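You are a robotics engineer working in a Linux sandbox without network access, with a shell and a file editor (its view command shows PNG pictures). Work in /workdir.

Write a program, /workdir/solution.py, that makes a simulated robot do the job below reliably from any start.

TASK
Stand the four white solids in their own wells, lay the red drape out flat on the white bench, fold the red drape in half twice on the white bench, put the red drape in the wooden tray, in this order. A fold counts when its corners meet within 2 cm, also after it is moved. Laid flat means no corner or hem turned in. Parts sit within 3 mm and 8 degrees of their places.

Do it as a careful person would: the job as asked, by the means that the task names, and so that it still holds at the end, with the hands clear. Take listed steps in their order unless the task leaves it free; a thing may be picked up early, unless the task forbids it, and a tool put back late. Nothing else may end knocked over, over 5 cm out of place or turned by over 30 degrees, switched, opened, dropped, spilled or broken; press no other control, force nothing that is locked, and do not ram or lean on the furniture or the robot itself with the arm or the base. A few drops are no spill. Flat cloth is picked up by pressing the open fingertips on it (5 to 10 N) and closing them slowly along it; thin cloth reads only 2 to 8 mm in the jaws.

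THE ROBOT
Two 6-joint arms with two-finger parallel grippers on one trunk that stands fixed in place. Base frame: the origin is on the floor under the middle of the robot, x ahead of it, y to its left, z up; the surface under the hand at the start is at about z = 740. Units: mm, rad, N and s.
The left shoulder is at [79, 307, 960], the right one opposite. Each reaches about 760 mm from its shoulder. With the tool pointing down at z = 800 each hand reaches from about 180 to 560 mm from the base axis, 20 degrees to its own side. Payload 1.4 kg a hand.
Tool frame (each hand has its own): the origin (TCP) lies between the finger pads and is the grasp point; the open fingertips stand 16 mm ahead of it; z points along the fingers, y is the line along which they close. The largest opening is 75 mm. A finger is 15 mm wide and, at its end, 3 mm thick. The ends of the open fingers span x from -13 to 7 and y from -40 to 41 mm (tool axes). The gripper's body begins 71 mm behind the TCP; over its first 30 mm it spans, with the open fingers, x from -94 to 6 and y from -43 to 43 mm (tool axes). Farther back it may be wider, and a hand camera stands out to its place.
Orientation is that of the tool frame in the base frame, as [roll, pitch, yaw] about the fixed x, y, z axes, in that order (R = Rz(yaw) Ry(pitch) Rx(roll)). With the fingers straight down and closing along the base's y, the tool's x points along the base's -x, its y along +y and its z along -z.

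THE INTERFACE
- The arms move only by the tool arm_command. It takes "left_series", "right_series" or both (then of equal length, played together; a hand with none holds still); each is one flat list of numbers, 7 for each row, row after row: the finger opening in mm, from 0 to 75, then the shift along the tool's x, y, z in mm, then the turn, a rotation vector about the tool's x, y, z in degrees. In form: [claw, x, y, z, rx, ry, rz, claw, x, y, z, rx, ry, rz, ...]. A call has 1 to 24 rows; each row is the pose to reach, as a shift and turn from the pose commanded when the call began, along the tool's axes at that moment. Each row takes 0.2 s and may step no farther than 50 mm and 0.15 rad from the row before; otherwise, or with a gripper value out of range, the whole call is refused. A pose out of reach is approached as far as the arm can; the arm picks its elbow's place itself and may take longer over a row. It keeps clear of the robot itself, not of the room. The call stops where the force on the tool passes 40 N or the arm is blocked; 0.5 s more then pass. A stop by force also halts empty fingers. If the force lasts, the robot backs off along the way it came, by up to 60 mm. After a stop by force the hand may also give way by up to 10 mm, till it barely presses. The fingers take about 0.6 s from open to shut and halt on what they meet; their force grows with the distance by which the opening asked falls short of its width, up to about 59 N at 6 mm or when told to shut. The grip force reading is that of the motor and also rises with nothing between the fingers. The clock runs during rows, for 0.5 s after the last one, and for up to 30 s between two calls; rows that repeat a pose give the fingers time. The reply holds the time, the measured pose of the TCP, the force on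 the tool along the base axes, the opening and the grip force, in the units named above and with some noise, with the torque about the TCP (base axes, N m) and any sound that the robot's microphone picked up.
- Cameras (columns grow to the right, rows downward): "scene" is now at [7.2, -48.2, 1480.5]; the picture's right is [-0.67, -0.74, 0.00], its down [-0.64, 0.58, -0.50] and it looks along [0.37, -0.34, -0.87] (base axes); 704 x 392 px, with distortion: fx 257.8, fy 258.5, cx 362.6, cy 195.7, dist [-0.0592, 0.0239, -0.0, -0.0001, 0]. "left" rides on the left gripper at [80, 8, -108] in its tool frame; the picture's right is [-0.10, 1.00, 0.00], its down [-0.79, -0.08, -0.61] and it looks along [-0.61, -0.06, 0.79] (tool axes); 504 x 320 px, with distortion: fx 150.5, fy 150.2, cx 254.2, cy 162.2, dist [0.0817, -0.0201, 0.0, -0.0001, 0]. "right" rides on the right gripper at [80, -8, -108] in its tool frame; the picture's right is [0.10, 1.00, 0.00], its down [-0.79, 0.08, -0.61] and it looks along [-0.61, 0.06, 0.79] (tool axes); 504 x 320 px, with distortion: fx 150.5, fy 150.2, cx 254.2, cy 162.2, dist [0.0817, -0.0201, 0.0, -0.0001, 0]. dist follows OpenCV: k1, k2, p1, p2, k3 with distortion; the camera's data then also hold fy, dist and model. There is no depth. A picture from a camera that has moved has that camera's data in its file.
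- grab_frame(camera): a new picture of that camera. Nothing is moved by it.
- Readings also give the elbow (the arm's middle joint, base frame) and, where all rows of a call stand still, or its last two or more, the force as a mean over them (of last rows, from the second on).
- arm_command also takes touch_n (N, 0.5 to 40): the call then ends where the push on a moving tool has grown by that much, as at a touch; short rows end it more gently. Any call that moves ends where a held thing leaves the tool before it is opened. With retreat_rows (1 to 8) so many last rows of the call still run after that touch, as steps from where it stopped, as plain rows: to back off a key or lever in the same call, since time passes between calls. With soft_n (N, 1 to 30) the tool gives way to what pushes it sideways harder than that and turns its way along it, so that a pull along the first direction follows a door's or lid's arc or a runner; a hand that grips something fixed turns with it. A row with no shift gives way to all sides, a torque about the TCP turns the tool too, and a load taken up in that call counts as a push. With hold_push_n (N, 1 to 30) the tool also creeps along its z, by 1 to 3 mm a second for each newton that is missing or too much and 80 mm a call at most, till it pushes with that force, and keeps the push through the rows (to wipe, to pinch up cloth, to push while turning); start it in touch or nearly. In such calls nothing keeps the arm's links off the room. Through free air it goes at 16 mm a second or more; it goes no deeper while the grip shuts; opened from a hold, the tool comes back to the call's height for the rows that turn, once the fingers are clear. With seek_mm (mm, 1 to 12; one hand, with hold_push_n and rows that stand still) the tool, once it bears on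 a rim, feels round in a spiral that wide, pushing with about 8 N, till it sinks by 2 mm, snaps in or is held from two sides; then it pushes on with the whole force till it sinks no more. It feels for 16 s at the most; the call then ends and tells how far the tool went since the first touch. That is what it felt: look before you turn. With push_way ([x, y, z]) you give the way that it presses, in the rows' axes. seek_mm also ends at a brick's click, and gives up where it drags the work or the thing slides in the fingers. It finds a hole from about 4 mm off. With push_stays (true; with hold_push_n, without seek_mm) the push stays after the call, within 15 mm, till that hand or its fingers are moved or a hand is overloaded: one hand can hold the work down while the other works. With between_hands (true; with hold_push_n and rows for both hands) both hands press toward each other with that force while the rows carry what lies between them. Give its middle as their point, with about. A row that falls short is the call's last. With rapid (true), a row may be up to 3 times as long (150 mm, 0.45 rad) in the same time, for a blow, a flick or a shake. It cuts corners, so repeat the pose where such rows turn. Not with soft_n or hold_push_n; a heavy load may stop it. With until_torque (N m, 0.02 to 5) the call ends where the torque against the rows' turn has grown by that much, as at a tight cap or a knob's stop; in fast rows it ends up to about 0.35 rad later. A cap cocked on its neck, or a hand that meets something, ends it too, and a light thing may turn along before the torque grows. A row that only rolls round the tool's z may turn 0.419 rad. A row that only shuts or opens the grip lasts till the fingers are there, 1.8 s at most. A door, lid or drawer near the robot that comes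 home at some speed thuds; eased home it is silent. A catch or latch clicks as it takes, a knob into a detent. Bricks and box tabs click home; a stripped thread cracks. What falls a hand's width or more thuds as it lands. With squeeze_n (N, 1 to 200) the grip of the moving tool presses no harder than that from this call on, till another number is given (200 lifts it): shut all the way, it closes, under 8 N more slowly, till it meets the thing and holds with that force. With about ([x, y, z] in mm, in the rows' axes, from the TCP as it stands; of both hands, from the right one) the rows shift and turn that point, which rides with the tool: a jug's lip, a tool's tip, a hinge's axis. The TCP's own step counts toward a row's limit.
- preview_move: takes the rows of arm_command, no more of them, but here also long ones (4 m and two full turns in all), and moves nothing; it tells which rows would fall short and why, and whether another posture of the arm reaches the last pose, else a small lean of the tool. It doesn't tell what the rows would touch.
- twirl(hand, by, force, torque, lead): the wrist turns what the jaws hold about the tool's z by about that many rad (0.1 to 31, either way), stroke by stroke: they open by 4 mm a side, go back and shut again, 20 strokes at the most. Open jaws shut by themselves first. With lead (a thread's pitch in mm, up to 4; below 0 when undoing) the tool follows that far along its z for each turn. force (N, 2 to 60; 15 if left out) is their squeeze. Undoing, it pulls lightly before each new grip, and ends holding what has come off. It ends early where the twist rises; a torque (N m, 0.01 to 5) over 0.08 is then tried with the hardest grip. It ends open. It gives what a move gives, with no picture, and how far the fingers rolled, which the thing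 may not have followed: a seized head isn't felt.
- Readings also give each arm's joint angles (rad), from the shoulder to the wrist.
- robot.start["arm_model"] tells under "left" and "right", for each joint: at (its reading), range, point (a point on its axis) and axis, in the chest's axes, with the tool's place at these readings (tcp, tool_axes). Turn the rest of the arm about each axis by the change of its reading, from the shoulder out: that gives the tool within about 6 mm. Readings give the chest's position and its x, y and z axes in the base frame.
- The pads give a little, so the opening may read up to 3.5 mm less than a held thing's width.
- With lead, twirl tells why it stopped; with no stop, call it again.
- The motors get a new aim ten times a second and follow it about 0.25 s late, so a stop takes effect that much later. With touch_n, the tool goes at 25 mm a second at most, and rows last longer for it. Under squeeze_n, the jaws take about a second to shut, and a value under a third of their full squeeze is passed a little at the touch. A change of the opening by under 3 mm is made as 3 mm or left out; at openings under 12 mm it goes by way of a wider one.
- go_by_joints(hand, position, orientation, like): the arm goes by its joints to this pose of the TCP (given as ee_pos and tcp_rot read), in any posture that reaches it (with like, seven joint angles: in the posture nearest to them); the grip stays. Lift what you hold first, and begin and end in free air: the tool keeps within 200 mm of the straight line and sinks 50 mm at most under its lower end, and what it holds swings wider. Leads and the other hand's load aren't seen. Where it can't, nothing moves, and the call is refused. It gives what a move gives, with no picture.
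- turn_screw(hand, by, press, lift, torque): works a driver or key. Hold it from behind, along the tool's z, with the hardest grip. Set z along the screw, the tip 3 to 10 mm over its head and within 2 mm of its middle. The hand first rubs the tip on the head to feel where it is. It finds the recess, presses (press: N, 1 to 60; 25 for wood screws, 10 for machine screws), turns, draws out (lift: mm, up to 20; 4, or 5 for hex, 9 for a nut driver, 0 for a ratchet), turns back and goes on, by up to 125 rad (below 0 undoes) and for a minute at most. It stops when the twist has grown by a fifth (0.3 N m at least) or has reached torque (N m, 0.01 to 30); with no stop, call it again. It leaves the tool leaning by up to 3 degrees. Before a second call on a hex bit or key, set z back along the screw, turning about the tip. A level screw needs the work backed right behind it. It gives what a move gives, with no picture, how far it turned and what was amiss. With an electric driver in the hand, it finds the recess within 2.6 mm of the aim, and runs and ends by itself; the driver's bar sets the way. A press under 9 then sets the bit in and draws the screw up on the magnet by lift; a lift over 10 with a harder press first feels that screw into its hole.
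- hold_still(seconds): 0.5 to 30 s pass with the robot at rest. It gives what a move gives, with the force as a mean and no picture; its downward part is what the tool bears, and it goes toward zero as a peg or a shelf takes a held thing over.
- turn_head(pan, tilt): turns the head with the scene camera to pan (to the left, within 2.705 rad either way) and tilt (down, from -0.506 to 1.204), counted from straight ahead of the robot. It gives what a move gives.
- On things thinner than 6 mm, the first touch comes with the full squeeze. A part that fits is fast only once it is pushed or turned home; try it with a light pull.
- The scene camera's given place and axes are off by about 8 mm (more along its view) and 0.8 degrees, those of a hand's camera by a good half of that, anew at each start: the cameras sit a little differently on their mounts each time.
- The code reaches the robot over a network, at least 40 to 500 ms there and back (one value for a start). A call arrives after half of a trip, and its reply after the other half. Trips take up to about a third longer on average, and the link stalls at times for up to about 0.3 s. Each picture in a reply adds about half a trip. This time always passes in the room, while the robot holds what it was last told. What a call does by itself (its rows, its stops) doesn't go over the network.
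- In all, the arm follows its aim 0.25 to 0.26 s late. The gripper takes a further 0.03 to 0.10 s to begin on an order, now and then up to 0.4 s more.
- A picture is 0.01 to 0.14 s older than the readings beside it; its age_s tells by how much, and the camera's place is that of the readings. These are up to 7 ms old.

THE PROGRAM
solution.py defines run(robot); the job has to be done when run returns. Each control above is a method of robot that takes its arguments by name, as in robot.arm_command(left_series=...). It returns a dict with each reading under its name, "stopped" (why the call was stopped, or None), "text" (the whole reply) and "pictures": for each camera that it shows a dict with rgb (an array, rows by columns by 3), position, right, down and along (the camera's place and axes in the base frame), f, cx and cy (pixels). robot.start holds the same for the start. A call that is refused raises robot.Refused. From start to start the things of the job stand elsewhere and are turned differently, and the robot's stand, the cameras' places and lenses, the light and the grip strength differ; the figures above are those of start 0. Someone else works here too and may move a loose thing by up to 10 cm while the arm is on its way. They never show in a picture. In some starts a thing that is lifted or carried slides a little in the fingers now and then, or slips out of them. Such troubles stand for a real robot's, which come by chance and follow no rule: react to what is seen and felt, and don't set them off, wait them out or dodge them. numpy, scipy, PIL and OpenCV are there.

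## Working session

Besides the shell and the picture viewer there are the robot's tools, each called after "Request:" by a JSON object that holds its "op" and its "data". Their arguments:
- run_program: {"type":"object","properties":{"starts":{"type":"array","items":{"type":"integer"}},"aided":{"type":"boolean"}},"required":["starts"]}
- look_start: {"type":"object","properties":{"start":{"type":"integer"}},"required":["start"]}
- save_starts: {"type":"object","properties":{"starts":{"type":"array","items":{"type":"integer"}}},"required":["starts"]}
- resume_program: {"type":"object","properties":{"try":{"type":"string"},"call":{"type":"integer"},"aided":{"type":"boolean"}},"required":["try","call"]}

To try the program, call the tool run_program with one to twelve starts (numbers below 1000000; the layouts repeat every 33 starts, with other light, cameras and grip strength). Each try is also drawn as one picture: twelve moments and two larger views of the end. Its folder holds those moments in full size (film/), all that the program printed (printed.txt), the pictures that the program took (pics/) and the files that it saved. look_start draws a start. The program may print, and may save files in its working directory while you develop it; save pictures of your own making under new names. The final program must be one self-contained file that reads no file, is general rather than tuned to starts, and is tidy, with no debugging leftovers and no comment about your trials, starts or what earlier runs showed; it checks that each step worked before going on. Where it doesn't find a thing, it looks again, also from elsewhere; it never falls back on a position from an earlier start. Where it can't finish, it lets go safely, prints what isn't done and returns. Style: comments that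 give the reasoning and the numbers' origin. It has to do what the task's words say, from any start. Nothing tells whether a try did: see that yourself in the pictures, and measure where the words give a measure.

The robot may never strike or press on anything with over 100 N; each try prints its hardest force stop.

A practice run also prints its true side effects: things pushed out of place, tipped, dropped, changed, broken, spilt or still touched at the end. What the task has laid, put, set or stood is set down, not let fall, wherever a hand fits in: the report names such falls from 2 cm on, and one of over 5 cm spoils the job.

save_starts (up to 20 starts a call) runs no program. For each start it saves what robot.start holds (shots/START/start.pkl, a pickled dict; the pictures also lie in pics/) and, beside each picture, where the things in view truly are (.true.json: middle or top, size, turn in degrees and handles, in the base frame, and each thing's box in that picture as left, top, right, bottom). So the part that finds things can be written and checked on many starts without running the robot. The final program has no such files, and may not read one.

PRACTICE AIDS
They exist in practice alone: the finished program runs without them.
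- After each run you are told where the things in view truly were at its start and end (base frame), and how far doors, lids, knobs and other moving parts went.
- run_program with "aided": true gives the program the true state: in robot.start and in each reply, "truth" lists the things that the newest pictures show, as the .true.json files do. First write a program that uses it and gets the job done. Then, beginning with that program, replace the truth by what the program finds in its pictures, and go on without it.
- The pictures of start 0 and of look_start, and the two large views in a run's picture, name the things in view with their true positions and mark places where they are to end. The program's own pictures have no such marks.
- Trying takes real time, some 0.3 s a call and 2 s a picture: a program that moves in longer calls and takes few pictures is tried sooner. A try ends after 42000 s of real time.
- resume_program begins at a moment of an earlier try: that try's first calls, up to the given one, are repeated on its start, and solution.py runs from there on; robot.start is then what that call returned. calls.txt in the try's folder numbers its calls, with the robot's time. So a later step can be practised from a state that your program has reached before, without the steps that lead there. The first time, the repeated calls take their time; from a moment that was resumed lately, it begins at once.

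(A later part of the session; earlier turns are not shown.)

```bash
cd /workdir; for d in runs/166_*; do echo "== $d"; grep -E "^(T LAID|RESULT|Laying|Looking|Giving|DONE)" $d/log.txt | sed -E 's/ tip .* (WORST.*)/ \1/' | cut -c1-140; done
```

```text
== runs/166_start0
RESULT spread 545 z [1. 1. 2. 1.] top 6.0 open 0.98 call 143 real 945
RESULT spread 546 z [1. 1. 2. 1.] top 6.0 open 0.98 call 157 real 1012
RESULT spread 550 z [ 3.  1.  2. 15.] top 15.0 open 0.99 call 226 real 1555
RESULT spread 548 z [ 3.  1.  1. 15.] top 15.0 open 0.99 call 240 real 1616
RESULT flat [390. 394. 372. 375. 548. 534.] z [ 3.  1.  1. 15.] top 15.0 open 0.99 call 240 real 1616
RESULT fold1 [ 4. 23.] z [ 4.  1.  1. 16.] top 16.0 open 0.51 call 277 real 1885
T LAID_zip40_240 x 69,72,69,13 y -105,-106,-107,-49 z 5,1,1,7 top 41 WORST 82
T LAID_base_240 x 71,77,71,19 y -102,-95,-107,-53 z 4,1,1,2 top 41 WORST 74
T LAID_zip40_240 x 71,74,69,13 y -103,-102,-109,-50 z 5,1,1,7 top 40 WORST 81
T LAID_fast_240 x 71,76,70,19 y -107,-101,-110,-53 z 4,1,1,2 top 40 WORST 76
T LAID_zip70_240 x 70,74,70,13 y -107,-102,-101,-37 z 4,2,1,7 top 42 WORST 90
T LAID_diag_240 x 74,76,70,18 y -105,-104,-112,-52 z 5,1,1,3 top 41 WORST 79
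T LAID_zip25_240 x 71,76,72,13 y -105,-103,-106,-47 z 4,1,1,7 top 40 WORST 84
T LAID_base_240 x 72,78,72,19 y -104,-96,-108,-53 z 4,2,1,2 top 37 WORST 77
T LAID_zip40_240 x 73,78,71,13 y -103,-96,-109,-52 z 4,2,1,7 top 40 WORST 81
T LAID_fast_240 x 74,77,73,19 y -104,-98,-107,-53 z 4,1,1,2 top 40 WORST 76
T LAID_zip70_240 x 69,75,74,11 y -111,-104,-100,-32 z 4,2,1,7 top 42 WORST 97
T LAID_zip40_240 x 75,78,73,11 y -102,-98,-105,-35 z 4,1,1,7 top 41 WORST 93
T LAID_zip40_240 x 72,76,71,14 y -103,-99,-104,-39 z 5,1,1,4 top 39 WORST 86
RESULT fold2 85 z [5. 1. 1. 3.] top 18.0 open 0.26 call 376 real 3568
RESULT fold2 13 z [11.  6.  6.  5.] top 22.0 open 0.26 call 431 real 3932
RESULT end 13 z [11.  6.  6.  5.] top 22.0 open 0.26 call 431 real 3932
DONE 4 calls 431
== runs/166_start12
RESULT spread 543 z [ 1. 17.  1.  1.] top 17.0 open 0.97 call 142 real 933
RESULT spread 550 z [1. 3. 1. 1.] top 10.0 open 0.98 call 156 real 990
RESULT flat [383. 395. 389. 387. 548. 550.] z [1. 3. 1. 1.] top 10.0 open 0.98 call 156 real 990
RESULT fold1 [5. 9.] z [1. 4. 2. 1.] top 16.0 open 0.5 call 195 real 1169
T LAID_zip40_240 x 77,79,69,71 y -87,-89,-102,-96 z 3,4,1,1 top 39 WORST 16
T LAID_base_240 x 82,76,68,78 y -88,-97,-99,-92 z 3,5,1,1 top 38 WORST 18
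T LAID_zip40_240 x 79,75,71,75 y -87,-90,-101,-93 z 3,5,1,1 top 40 WORST 16
T LAID_fast_240 x 81,77,70,78 y -90,-97,-101,-95 z 3,5,1,1 top 40 WORST 15
T LAID_zip70_240 x 81,79,67,73 y -89,-86,-102,-97 z 3,5,1,1 top 38 WORST 20
T LAID_diag_240 x 82,77,65,79 y -93,-97,-105,-97 z 2,5,1,1 top 36 WORST 21
T LAID_zip25_240 x 83,78,66,79 y -91,-95,-103,-95 z 3,5,1,1 top 38 WORST 20
T LAID_base_240 x 80,78,69,79 y -91,-95,-96,-93 z 3,5,1,1 top 38 WORST 12
T LAID_zip40_240 x 79,77,70,73 y -91,-92,-103,-97 z 3,5,1,1 top 37 WORST 14
T LAID_fast_240 x 81,77,70,77 y -95,-99,-102,-98 z 3,6,1,1 top 40 WORST 12
T LAID_zip70_240 x 83,80,69,74 y -91,-85,-104,-98 z 3,5,1,1 top 36 WORST 21
T LAID_diag_240 x 81,79,67,79 y -93,-95,-104,-98 z 2,6,1,1 top 35 WORST 18
T LAID_zip25_240 x 82,78,67,79 y -92,-94,-102,-96 z 3,6,1,1 top 35 WORST 18
T LAID_base_240 x 82,79,68,79 y -93,-95,-100,-96 z 3,6,1,1 top 38 WORST 16
T LAID_zip40_240 x 82,77,72,76 y -91,-92,-101,-96 z 3,6,1,1 top 37 WORST 14
T LAID_fast_240 x 81,78,70,78 y -93,-95,-100,-94 z 3,6,1,1 top 39 WORST 13
T LAID_zip70_240 x 82,76,70,73 y -90,-88,-102,-96 z 3,5,1,1 top 36 WORST 16
T LAID_diag_240 x 81,79,68,78 y -93,-95,-104,-98 z 4,7,1,1 top 37 WORST 17
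T LAID_zip25_240 x 81,78,68,78 y -92,-92,-102,-96 z 4,7,1,1 top 35 WORST 17
T LAID_zip40_240 x 81,76,72,75 y -90,-92,-101,-95 z 3,6,1,1 top 37 WORST 14
RESULT fold2 15 z [3. 6. 1. 1.] top 18.0 open 0.27 call 324 real 3371
RESULT fold2 16 z [ 9. 10.  6.  7.] top 30.0 open 0.26 call 374 real 3653
RESULT end 16 z [ 9. 10.  6.  7.] top 30.0 open 0.26 call 374 real 3653
DONE 4 calls 374
== runs/166_start21
RESULT spread 554 z [2. 3. 4. 1.] top 7.0 open 0.99 call 146 real 912
RESULT spread 557 z [2. 2. 1. 1.] top 6.0 open 0.99 call 169 real 1005
RESULT flat [392. 389. 395. 394. 557. 554.] z [2. 2. 1. 1.] top 6.0 open 0.99 call 169 real 1005
RESULT fold1 [3. 7.] z [4. 1. 2. 2.] top 12.0 open 0.51 call 205 real 1190
T LAID_zip40_240 x 64,122,30,12 y -108,143,160,-63 z 4,1,1,1 top 39 tip -102,76,22 w1.7 tip -104,-78,20 w2.2 
T LAID_zip70_240 x 63,83,32,15 y -113,133,153,-58 z 3,11,2,1 top 39 tip -103,71,21 w1.7 tip -104,-73,21 w2.2 
T LAID_fast_240 x 64,130,88,18 y -112,97,160,-56 z 3,1,1,1 top 39 tip -102,76,23 w1.7 tip -104,-77,21 w2.2 
T LAID_zip40_240 x 66,130,49,15 y -111,131,162,-56 z 2,1,1,1 top 38 tip -103,76,22 w1.7 tip -104,-77,20 w2.2 
T LAID_base_240 x 66,130,36,19 y -109,123,149,-54 z 1,1,1,1 top 38 tip -102,77,22 w1.7 tip -104,-77,20 w2.2 
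T LAID_zip25_240 x 68,126,45,19 y -109,131,107,-55 z 1,1,1,1 top 37 tip -102,77,22 w1.7 tip -103,-78,20 w2.2 
T LAID_diag_240 x 61,131,18,27 y -110,112,110,-78 z 1,1,1,0 top 37 tip -103,77,22 w1.7 tip -105,-78,20 w2.2 
T LAID_zip70_240 x 61,124,12,-1 y -118,143,136,-44 z 2,6,1,1 top 39 tip -103,72,22 w1.7 tip -104,-72,20 w2.2 
T LAID_fast_240 x 65,135,62,3 y -113,115,148,-40 z 3,1,1,1 top 39 tip -101,76,23 w1.7 tip -105,-78,19 w2.2 
T LAID_zip40_240 x 68,131,20,18 y -110,138,106,-56 z 2,1,1,1 top 38 tip -103,77,22 w1.7 tip -105,-78,19 w2.2 
T LAID_base_240 x 66,135,61,19 y -109,120,151,-54 z 2,1,1,1 top 37 tip -103,77,21 w1.7 tip -105,-77,20 w2.2 
T LAID_zip25_240 x 69,129,31,21 y -108,131,121,-53 z 3,1,1,1 top 37 tip -103,77,21 w1.7 tip -104,-78,20 w2.2 
T LAID_diag_240 x 65,131,44,19 y -114,109,86,-56 z 3,1,1,1 top 38 tip -103,75,22 w1.7 tip -105,-78,20 w2.2 
T LAID_zip70_240 x 64,130,9,17 y -109,144,101,-61 z 3,1,4,0 top 40 tip -101,72,22 w1.7 tip -105,-74,20 w2.2 
T LAID_fast_240 x 67,145,81,20 y -109,117,155,-55 z 3,1,2,1 top 38 tip -103,77,22 w1.7 tip -104,-76,20 w2.2 
T LAID_zip40_240 x 66,138,65,18 y -108,138,95,-58 z 3,1,1,1 top 38 tip -103,76,22 w1.7 tip -105,-78,20 w2.2 
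T LAID_base_240 x 68,143,57,20 y -109,114,127,-56 z 2,1,1,1 top 38 tip -103,76,22 w1.7 tip -104,-78,21 w2.2 
T LAID_zip25_240 x 69,138,53,21 y -109,126,108,-55 z 2,1,1,1 top 37 tip -103,76,22 w1.7 tip -105,-77,20 w2.2 
T LAID_diag_240 x 66,142,52,50 y -113,103,95,-88 z 1,1,1,1 top 38 tip -102,77,22 w1.7 tip -105,-79,19 w2.2 
T LAID_zip40_240 x 66,140,50,12 y -108,126,111,-47 z 3,1,1,1 top 37 tip -101,76,21 w1.7 tip -104,-76,21 w2.2 
RESULT fold2 246 z [3. 1. 1. 1.] top 33.0 open 0.35 call 337 real 3280
RESULT fold2 260 z [10. 37. 25.  8.] top 55.0 open 0.26 call 417 real 3756
RESULT end 260 z [10. 37. 25.  8.] top 55.0 open 0.26 call 417 real 3756
DONE 4 calls 417
== runs/166_start22
RESULT spread 555 z [3. 1. 1. 1.] top 8.0 open 0.98 call 145 real 920
RESULT spread 558 z [1. 1. 1. 1.] top 7.0 open 0.99 call 169 real 1017
RESULT flat [393. 390. 387. 395. 558. 549.] z [1. 1. 1. 1.] top 7.0 open 0.99 call 169 real 1017
RESULT fold1 [4. 9.] z [3. 1. 1. 1.] top 13.0 open 0.51 call 205 real 1160
T LAID_zip40_240 x 76,70,72,61 y -104,-103,-103,-108 z 6,3,2,1 top 39 WORST 16
T LAID_diag_240 x 72,70,69,58 y -107,-106,-108,-110 z 6,3,2,1 top 39 WORST 15
T LAID_zip25_240 x 75,71,74,62 y -103,-101,-103,-105 z 6,3,1,1 top 39 WORST 14
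T LAID_base_240 x 73,69,73,62 y -109,-108,-106,-106 z 6,3,1,1 top 39 WORST 12
T LAID_zip40_240 x 77,75,73,61 y -103,-102,-106,-108 z 6,3,1,1 top 39 WORST 17
T LAID_fast_240 x 74,72,74,62 y -108,-106,-104,-106 z 6,2,1,1 top 42 WORST 13
T LAID_zip70_240 x 75,73,72,29 y -105,-100,-105,-77 z 2,1,1,1 top 42 WORST 53
T LAID_diag_240 x 72,70,69,29 y -106,-104,-109,-76 z 4,1,1,1 top 39 WORST 52
T LAID_zip25_240 x 74,72,72,31 y -104,-101,-106,-74 z 4,2,1,1 top 39 WORST 52
T LAID_base_240 x 74,73,74,33 y -105,-101,-103,-70 z 4,2,1,1 top 39 WORST 53
T LAID_zip40_240 x 78,76,75,32 y -102,-99,-105,-74 z 4,2,1,1 top 39 WORST 53
T LAID_fast_240 x 73,72,74,33 y -108,-103,-103,-71 z 4,2,1,1 top 41 WORST 54
T LAID_zip70_240 x 79,76,75,30 y -100,-89,-103,-74 z 3,2,1,1 top 41 WORST 55
T LAID_diag_240 x 73,72,69,30 y -105,-100,-109,-75 z 4,2,1,1 top 39 WORST 52
T LAID_zip25_240 x 69,74,73,31 y -110,-98,-107,-75 z 4,2,1,1 top 37 WORST 52
T LAID_zip40_240 x 76,69,70,30 y -102,-98,-107,-75 z 3,2,1,1 top 39 WORST 53
T LAID_zip40_240 x 76,69,70,30 y -103,-96,-108,-77 z 2,2,1,1 top 40 WORST 52
RESULT fold2 51 z [3. 2. 1. 1.] top 21.0 open 0.25 call 321 real 3595
RESULT fold2 13 z [10.  8.  7.  6.] top 25.0 open 0.26 call 373 real 3876
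RESULT end 13 z [10.  8.  7.  6.] top 25.0 open 0.26 call 373 real 3876
DONE 4 calls 373
== runs/166_start25
RESULT spread 549 z [1. 1. 2. 1.] top 20.0 open 0.97 call 122 real 655
RESULT spread 547 z [ 4.  1. 11.  1.] top 21.0 open 0.97 call 192 real 1183
RESULT spread 550 z [4. 1. 9. 2.] top 14.0 open 0.99 call 216 real 1261
RESULT spread 538 z [ 6.  1. 10.  1.] top 24.0 open 0.93 call 271 real 1737
RESULT spread 546 z [1. 2. 1. 1.] top 13.0 open 0.98 call 341 real 2262
RESULT spread 555 z [1. 2. 1. 1.] top 9.0 open 0.98 call 365 real 2348
RESULT flat [387. 389. 388. 387. 555. 541.] z [1. 2. 1. 1.] top 9.0 open 0.98 call 365 real 2348
RESULT fold1 [4. 8.] z [1. 1. 8. 8.] top 13.0 open 0.5 call 401 real 2516
T LAID_zip40_240 x 77,76,76,67 y -100,-96,-98,-102 z 5,4,1,1 top 37 WORST 11
T LAID_zip40_240 x 77,75,78,68 y -97,-94,-96,-100 z 4,4,1,1 top 38 WORST 10
T LAID_base_240 x 76,76,77,70 y -100,-98,-97,-97 z 4,4,2,1 top 37 WORST 7
T LAID_zip25_240 x 77,77,78,69 y -99,-97,-97,-98 z 4,4,1,1 top 37 WORST 9
T LAID_diag_240 x 78,78,79,71 y -98,-95,-91,-99 z 8,7,1,1 top 37 WORST 11
T LAID_zip70_240 x 79,80,84,69 y -95,-90,-91,-99 z 4,5,1,1 top 38 WORST 17
T LAID_zip40_240 x 79,100,114,71 y -95,69,51,-96 z 1,6,1,1 top 42 tip -103,76,22 w2.2 tip -102,-73,22 w2.2 
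T LAID_zip40_240 x 80,90,115,69 y -96,106,91,-101 z 1,7,6,1 top 41 tip -102,74,22 w2.2 tip -102,-75,22 w2.2 
RESULT fold2 208 z [1. 7. 6. 1.] top 40.0 open 0.27 call 487 real 3601
Looking again: the fingers got no cloth.
Laying the drape out again: the drape would not lie within the tray.
DONE 1 calls 644
== runs/166_start26
RESULT spread 545 z [1. 5. 1. 5.] top 9.0 open 0.96 call 120 real 744
RESULT spread 553 z [1. 1. 1. 4.] top 7.0 open 0.97 call 144 real 847
RESULT flat [390. 386. 393. 391. 550. 553.] z [1. 1. 1. 4.] top 7.0 open 0.97 call 144 real 847
RESULT fold1 [4. 7.] z [4. 4. 2. 1.] top 11.0 open 0.5 call 181 real 1071
T LAID_zip40_240 x 65,66,57,72 y -120,-116,-112,-78 z 4,5,1,1 top 40 WORST 42
T LAID_fast_240 x 60,60,60,70 y -121,-119,-112,-82 z 4,5,1,1 top 38 WORST 40
T LAID_zip70_240 x 66,67,60,75 y -117,-113,-113,-78 z 5,5,1,1 top 42 WORST 40
T LAID_diag_240 x 66,65,58,72 y -117,-115,-114,-81 z 5,6,1,1 top 39 WORST 36
T LAID_zip25_240 x 63,62,61,71 y -120,-118,-112,-81 z 4,5,1,1 top 40 WORST 39
T LAID_base_240 x 64,60,64,71 y -118,-118,-111,-81 z 5,5,1,1 top 41 WORST 38
T LAID_zip40_240 x 67,64,62,73 y -116,-115,-111,-78 z 4,5,1,1 top 39 WORST 38
T LAID_fast_240 x 64,61,58,71 y -119,-119,-116,-82 z 5,5,1,1 top 38 WORST 38
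T LAID_zip70_240 x 70,62,61,76 y -112,-111,-115,-76 z 6,6,1,1 top 41 WORST 41
T LAID_diag_240 x 69,65,64,73 y -116,-114,-113,-79 z 6,6,1,1 top 39 WORST 37
T LAID_zip25_240 x 64,59,63,72 y -119,-118,-114,-81 z 5,5,1,1 top 40 WORST 39
T LAID_base_240 x 67,62,64,71 y -119,-119,-116,-83 z 6,5,1,1 top 40 WORST 37
T LAID_zip40_240 x 69,63,62,75 y -115,-114,-113,-77 z 5,5,1,1 top 40 WORST 39
T LAID_fast_240 x 69,63,64,73 y -116,-116,-113,-80 z 5,5,1,1 top 39 WORST 37
T LAID_zip70_240 x 71,62,63,77 y -114,-111,-117,-77 z 5,5,1,1 top 40 WORST 42
T LAID_diag_240 x 69,63,63,73 y -117,-115,-114,-78 z 4,4,1,1 top 39 WORST 39
T LAID_zip25_240 x 69,62,65,75 y -115,-115,-111,-76 z 4,4,1,1 top 40 WORST 41
T LAID_base_240 x 71,63,65,75 y -116,-116,-113,-77 z 3,3,1,1 top 40 WORST 40
T LAID_zip40_240 x 73,66,67,81 y -110,-110,-109,-69 z 4,4,1,1 top 41 WORST 43
T LAID_zip40_240 x 73,65,64,82 y -112,-112,-113,-70 z 3,3,1,1 top 41 WORST 46
RESULT fold2 46 z [4. 3. 1. 1.] top 20.0 open 0.27 call 309 real 3265
RESULT fold2 45 z [10.  9.  6.  6.] top 27.0 open 0.28 call 372 real 3586
RESULT end 45 z [10.  9.  6.  6.] top 27.0 open 0.28 call 372 real 3586
DONE 4 calls 372
== runs/166_start29
RESULT spread 550 z [1. 1. 5. 1.] top 14.0 open 0.98 call 285 real 1935
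RESULT spread 555 z [1. 1. 4. 1.] top 7.0 open 0.99 call 309 real 2038
RESULT spread 553 z [ 1. 10.  1.  9.] top 10.0 open 0.99 call 363 real 2442
RESULT spread 556 z [1. 9. 1. 9.] top 10.0 open 0.99 call 387 real 2516
RESULT flat [373. 382. 394. 390. 556. 532.] z [1. 9. 1. 9.] top 10.0 open 0.99 call 387 real 2516
RESULT fold1 [ 2. 19.] z [ 2. 12.  1.  1.] top 12.0 open 0.52 call 427 real 2741
T LAID_zip40_240 x 65,58,52,52 y -115,-99,-122,-120 z 4,14,1,3 top 43 WORST 27
T LAID_zip25_240 x 64,55,50,55 y -115,-100,-120,-116 z 4,14,1,2 top 44 WORST 24
T LAID_diag_240 x 61,56,48,54 y -118,-99,-122,-120 z 3,14,1,2 top 44 WORST 27
T LAID_zip40_240 x 66,58,52,52 y -114,-97,-122,-119 z 3,13,1,3 top 43 WORST 28
T LAID_zip40_240 x 66,58,52,51 y -115,-99,-124,-120 z 3,13,1,3 top 43 WORST 28
RESULT fold2 28 z [ 3. 13.  1.  3.] top 19.0 open 0.26 call 498 real 3591
RESULT fold2 27 z [ 9. 19.  6.  8.] top 23.0 open 0.26 call 549 real 3898
RESULT end 27 z [ 9. 19.  6.  8.] top 23.0 open 0.26 call 549 real 3898
DONE 4 calls 549
== runs/166_start74
RESULT spread 552 z [ 2.  5.  1. 19.] top 19.0 open 0.99 call 146 real 952
RESULT spread 555 z [ 1.  4.  1. 17.] top 17.0 open 0.98 call 170 real 1039
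RESULT flat [392. 391. 382. 386. 555. 542.] z [ 1.  4.  1. 17.] top 17.0 open 0.98 call 170 real 1039
RESULT fold1 [ 5. 19.] z [ 4.  1.  1. 18.] top 18.0 open 0.51 call 205 real 1188
T LAID_zip40_240 x 81,80,73,64 y -90,-88,-93,-99 z 6,2,2,1 top 39 WORST 19
T LAID_fast_240 x 77,80,75,66 y -94,-90,-92,-97 z 6,2,2,1 top 38 WORST 15
T LAID_zip70_240 x 81,80,72,68 y -88,-85,-96,-96 z 5,3,1,1 top 39 WORST 16
T LAID_diag_240 x 82,83,76,65 y -88,-85,-93,-98 z 6,2,2,1 top 38 WORST 22
T LAID_zip25_240 x 81,81,75,67 y -91,-89,-95,-97 z 5,2,1,1 top 39 WORST 16
T LAID_base_240 x 79,81,76,66 y -91,-87,-93,-96 z 6,2,2,1 top 38 WORST 17
T LAID_zip40_240 x 82,82,76,67 y -88,-86,-94,-97 z 6,2,2,1 top 38 WORST 18
T LAID_fast_240 x 81,83,80,69 y -91,-87,-91,-95 z 5,2,2,1 top 37 WORST 16
T LAID_zip70_240 x 81,80,73,69 y -87,-84,-95,-95 z 6,3,1,1 top 37 WORST 15
T LAID_diag_240 x 82,83,77,67 y -87,-84,-92,-97 z 6,2,2,1 top 39 WORST 20
T LAID_zip25_240 x 81,82,77,68 y -91,-87,-94,-96 z 5,2,1,1 top 41 WORST 16
T LAID_base_240 x 81,82,79,68 y -89,-85,-90,-94 z 6,2,2,1 top 38 WORST 16
T LAID_zip40_240 x 81,82,75,68 y -88,-86,-95,-96 z 5,3,1,1 top 38 WORST 17
T LAID_fast_240 x 81,83,80,69 y -91,-86,-90,-95 z 5,2,2,1 top 38 WORST 16
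T LAID_zip70_240 x 82,82,75,70 y -87,-83,-95,-94 z 5,3,1,1 top 38 WORST 16
T LAID_diag_240 x 82,84,79,69 y -87,-82,-91,-95 z 5,2,2,1 top 37 WORST 19
T LAID_zip25_240 x 81,83,78,70 y -91,-86,-93,-94 z 5,2,1,1 top 39 WORST 15
T LAID_base_240 x 82,83,80,71 y -89,-84,-90,-93 z 5,2,1,1 top 38 WORST 15
T LAID_zip40_240 x 82,84,77,70 y -88,-85,-94,-94 z 5,3,1,1 top 38 WORST 16
T LAID_zip40_240 x 82,83,77,53 y -88,-84,-94,-78 z 5,2,1,0 top 38 WORST 31
RESULT fold2 30 z [5. 2. 1. 0.] top 16.0 open 0.26 call 334 real 3383
RESULT fold2 57 z [7. 8. 7. 6.] top 25.0 open 0.28 call 410 real 3753
RESULT end 57 z [7. 8. 7. 6.] top 25.0 open 0.28 call 410 real 3753
DONE 4 calls 410
== runs/166_start8
RESULT spread 557 z [ 1.  1.  2. 19.] top 19.0 open 0.98 call 189 real 1360
RESULT spread 557 z [ 3.  1.  3. 18.] top 18.0 open 0.98 call 213 real 1449
RESULT spread 512 z [7. 1. 1. 9.] top 15.0 open 0.91 call 269 real 1983
RESULT spread 556 z [ 2.  1.  1. 10.] top 22.0 open 0.98 call 324 real 2429
RESULT spread 559 z [ 1.  1.  1. 13.] top 16.0 open 0.98 call 348 real 2519
RESULT spread 517 z [7. 1. 1. 8.] top 16.0 open 0.9 call 403 real 3044
RESULT spread 557 z [ 3.  5.  1. 14.] top 19.0 open 0.99 call 458 real 3482
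RESULT spread 559 z [ 1.  5.  1. 15.] top 17.0 open 0.98 call 482 real 3578
RESULT spread 508 z [ 1.  1.  1. 10.] top 17.0 open 0.91 call 538 real 4080
DONE 1 calls 574
== runs/166_start80
RESULT spread 547 z [1. 1. 1. 1.] top 14.0 open 0.97 call 125 real 680
RESULT spread 551 z [1. 1. 1. 1.] top 7.0 open 0.97 call 148 real 771
RESULT spread 548 z [ 3.  1.  5. 12.] top 13.0 open 0.96 call 205 real 1215
RESULT spread 552 z [ 3.  1. 10. 11.] top 11.0 open 0.97 call 228 real 1299
RESULT spread 553 z [ 1. 17.  1.  1.] top 17.0 open 0.99 call 282 real 1752
RESULT spread 552 z [ 1. 20.  1.  1.] top 20.0 open 0.99 call 306 real 1850
RESULT flat [383. 383. 372. 375. 552. 517.] z [ 1. 20.  1.  1.] top 20.0 open 0.99 call 306 real 1850
RESULT fold1 [22. 22.] z [ 4. 23.  3.  7.] top 23.0 open 0.5 call 342 real 2052
T LAID_zip40_240 x 76,63,67,60 y -105,-92,-109,-88 z 7,27,1,2 top 43 WORST 31
T LAID_fast_240 x 72,64,68,63 y -108,-94,-106,-87 z 6,27,1,1 top 42 WORST 28
T LAID_zip70_240 x 76,66,57,57 y -102,-84,-113,-89 z 7,25,1,2 top 43 WORST 38
T LAID_diag_240 x 72,62,61,59 y -110,-95,-112,-92 z 7,27,1,2 top 43 WORST 31
T LAID_zip25_240 x 72,61,62,56 y -111,-97,-115,-92 z 6,27,1,2 top 41 WORST 31
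T LAID_base_240 x 71,61,66,58 y -109,-95,-108,-89 z 7,27,1,2 top 43 WORST 29
T LAID_zip40_240 x 75,64,66,56 y -103,-88,-111,-90 z 9,27,1,2 top 42 WORST 34
T LAID_fast_240 x 71,61,64,59 y -111,-96,-110,-91 z 6,27,1,2 top 43 WORST 29
T LAID_zip70_240 x 76,64,55,55 y -103,-86,-116,-90 z 9,27,1,2 top 42 WORST 40
T LAID_diag_240 x 72,62,59,58 y -110,-94,-114,-92 z 7,28,1,2 top 42 WORST 33
T LAID_zip25_240 x 73,60,57,57 y -108,-93,-116,-90 z 8,28,1,2 top 42 WORST 35
T LAID_zip40_240 x 75,62,60,57 y -104,-91,-117,-91 z 9,28,1,2 top 42 WORST 37
T LAID_zip40_240 x 75,62,58,57 y -103,-90,-116,-90 z 9,28,1,2 top 43 WORST 37
RESULT fold2 38 z [ 9. 28.  1.  2.] top 28.0 open 0.26 call 442 real 3604
RESULT fold2 36 z [15. 34.  8.  7.] top 34.0 open 0.26 call 490 real 3887
RESULT end 36 z [15. 34.  8.  7.] top 34.0 open 0.26 call 490 real 3887
DONE 4 calls 490
== runs/166_start82
Looking from where the left arm stopped: left hand out of reach, approached as far as the arm can: row 11 (row 11: the arm would meet the ot
Looking from where the left arm stopped: left hand out of reach, approached as far as the arm can: row 3 (row 3: the arm would meet the othe
Looking from where the left arm stopped: left hand out of reach, approached as far as the arm can: row 1 (row 1: the arm would meet the othe
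RESULT spread 546 z [ 1. 11.  4.  1.] top 14.0 open 0.97 call 157 real 790
RESULT spread 547 z [ 1. 11.  3.  1.] top 11.0 open 0.98 call 171 real 860
RESULT spread 541 z [11.  3.  2. 13.] top 16.0 open 0.98 call 251 real 1558
RESULT spread 545 z [11.  4.  2. 13.] top 13.0 open 0.98 call 265 real 1609
RESULT flat [390. 391. 372. 379. 545. 538.] z [11.  4.  2. 13.] top 13.0 open 0.98 call 265 real 1609
Laying the drape out again: the middle of the drape is out of reach.
RESULT spread 545 z [11.  4.  2. 13.] top 13.0 open 0.98 call 270 real 1614
RESULT spread 545 z [11.  4.  1. 13.] top 13.0 open 0.99 call 284 real 1664
RESULT flat [389. 392. 379. 375. 545. 541.] z [11.  4.  1. 13.] top 13.0 open 0.99 call 284 real 1664
RESULT fold1 [14. 15.] z [12.  1.  4. 15.] top 15.0 open 0.51 call 321 real 1872
T LAID_zip40_240 x 57,61,64,36 y -113,-113,-106,-83 z 12,1,1,1 top 44 WORST 38
T LAID_diag_240 x 61,66,65,42 y -102,-103,-104,-89 z 16,1,1,0 top 42 WORST 27
T LAID_zip25_240 x 62,70,71,45 y -108,-104,-103,-88 z 14,1,1,0 top 46 WORST 29
T LAID_base_240 x 58,64,64,42 y -110,-107,-110,-92 z 16,2,1,0 top 41 WORST 28
T LAID_zip40_240 x 62,68,68,41 y -105,-103,-106,-92 z 15,1,1,0 top 44 WORST 30
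T LAID_fast_240 x 56,65,64,39 y -112,-109,-110,-94 z 15,1,1,0 top 41 WORST 29
T LAID_zip70_240 x 64,73,69,14 y -106,-99,-102,-45 z 9,1,1,3 top 44 WORST 79
T LAID_diag_240 x 61,68,66,38 y -108,-102,-107,-93 z 12,1,1,0 top 41 WORST 31
T LAID_zip25_240 x 66,74,69,25 y -107,-100,-101,-60 z 9,1,1,7 top 44 WORST 62
T LAID_base_240 x 60,67,64,21 y -110,-101,-106,-63 z 9,1,1,7 top 41 WORST 61
T LAID_zip40_240 x 64,73,68,26 y -105,-99,-104,-71 z 10,1,1,2 top 44 WORST 54
T LAID_fast_240 x 57,64,62,23 y -111,-105,-110,-72 z 10,1,1,2 top 40 WORST 54
T LAID_zip40_240 x 66,72,67,25 y -99,-94,-104,-71 z 11,1,1,2 top 42 WORST 53
T LAID_zip40_240 x 65,72,67,23 y -101,-95,-108,-73 z 10,1,1,2 top 43 WORST 56
RESULT fold2 56 z [10.  1.  1.  2.] top 22.0 open 0.27 call 430 real 3570
RESULT fold2 26 z [19.  7.  8.  6.] top 25.0 open 0.27 call 486 real 3886
RESULT end 26 z [19.  7.  8.  6.] top 25.0 open 0.27 call 486 real 3886
DONE 4 calls 486
== runs/166_start93
RESULT spread 551 z [3. 3. 1. 1.] top 9.0 open 0.98 call 137 real 852
RESULT spread 558 z [2. 3. 1. 1.] top 7.0 open 1.0 call 161 real 949
RESULT flat [395. 392. 394. 392. 558. 555.] z [2. 3. 1. 1.] top 7.0 open 1.0 call 161 real 949
RESULT fold1 [3. 6.] z [3. 1. 5. 6.] top 10.0 open 0.51 call 198 real 1145
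T LAID_zip40_240 x 71,68,71,59 y -100,-102,-95,-101 z 6,1,1,1 top 41 WORST 13
T LAID_zip70_240 x 67,64,71,-4 y -104,-105,-98,-39 z 5,1,1,0 top 40 WORST 96
T LAID_fast_240 x 72,72,75,-4 y -98,-100,-96,-37 z 5,1,1,1 top 41 WORST 98
T LAID_zip40_240 x 73,74,74,-3 y -100,-100,-96,-38 z 6,2,1,0 top 41 WORST 98
T LAID_base_240 x 71,77,83,-1 y -100,-96,-91,-34 z 5,1,1,1 top 42 tip -102,71,22 w2.0 tip -102,-69,23 w2.4 
T LAID_zip25_240 x 49,133,141,52 y -123,138,136,-111 z 3,2,1,1 top 42 tip -102,71,22 w2.0 tip -103,-69,23 w2.2 
T LAID_diag_240 x 61,117,24,53 y -115,159,135,-115 z 4,11,1,1 top 42 tip -101,71,21 w2.0 tip -102,-70,23 w2.2 
T LAID_zip70_240 x 43,100,9,-9 y -129,173,121,-48 z 13,9,1,1 top 43 tip -102,66,22 w2.0 tip -103,-64,23 w2.2 
T LAID_fast_240 x 55,114,43,-6 y -121,177,166,-47 z 2,19,1,1 top 49 tip -102,71,22 w2.0 tip -103,-70,23 w2.2 
T LAID_zip40_240 x 54,107,29,-5 y -122,182,165,-47 z 3,20,1,1 top 50 tip -101,71,21 w2.0 tip -102,-70,22 w2.2 
T LAID_base_240 x 63,105,25,-5 y -110,186,147,-44 z 3,16,1,1 top 48 tip -102,71,22 w2.0 tip -103,-69,23 w2.2 
T LAID_zip25_240 x 52,106,21,-7 y -122,183,143,-48 z 3,12,1,1 top 47 tip -101,70,23 w2.0 tip -103,-70,23 w2.2 
T LAID_diag_240 x 62,114,43,-5 y -114,166,164,-49 z 3,24,1,1 top 50 tip -101,71,22 w2.0 tip -103,-70,22 w2.2 
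T LAID_zip70_240 x 46,98,13,-6 y -128,184,144,-49 z 4,12,1,1 top 48 tip -102,66,22 w2.0 tip -103,-65,23 w2.2 
T LAID_fast_240 x 54,115,40,-7 y -120,172,173,-49 z 3,21,2,1 top 49 tip -101,72,22 w2.0 tip -102,-69,23 w2.2 
T LAID_zip40_240 x 54,104,21,-5 y -120,184,160,-47 z 3,17,2,1 top 53 tip -101,71,22 w2.0 tip -102,-70,22 w2.2 
T LAID_base_240 x 61,111,20,-5 y -113,176,157,-46 z 3,19,1,1 top 48 tip -101,71,22 w2.0 tip -103,-70,22 w2.2 
T LAID_zip25_240 x 51,108,26,-9 y -121,181,147,-49 z 3,16,1,1 top 50 tip -102,72,22 w2.0 tip -103,-70,23 w2.2 
T LAID_diag_240 x 62,116,19,-5 y -115,162,141,-49 z 3,9,1,1 top 46 tip -101,71,22 w2.0 tip -102,-70,23 w2.2 
T LAID_zip40_240 x 55,105,26,-6 y -119,189,150,-48 z 3,15,2,1 top 52 tip -102,72,22 w2.0 tip -102,-70,23 w2.2 
RESULT fold2 312 z [ 3. 15.  1.  1.] top 50.0 open 0.35 call 326 real 3444
Laying the drape out again: the drape would not lie within the tray.
DONE 1 calls 509
```

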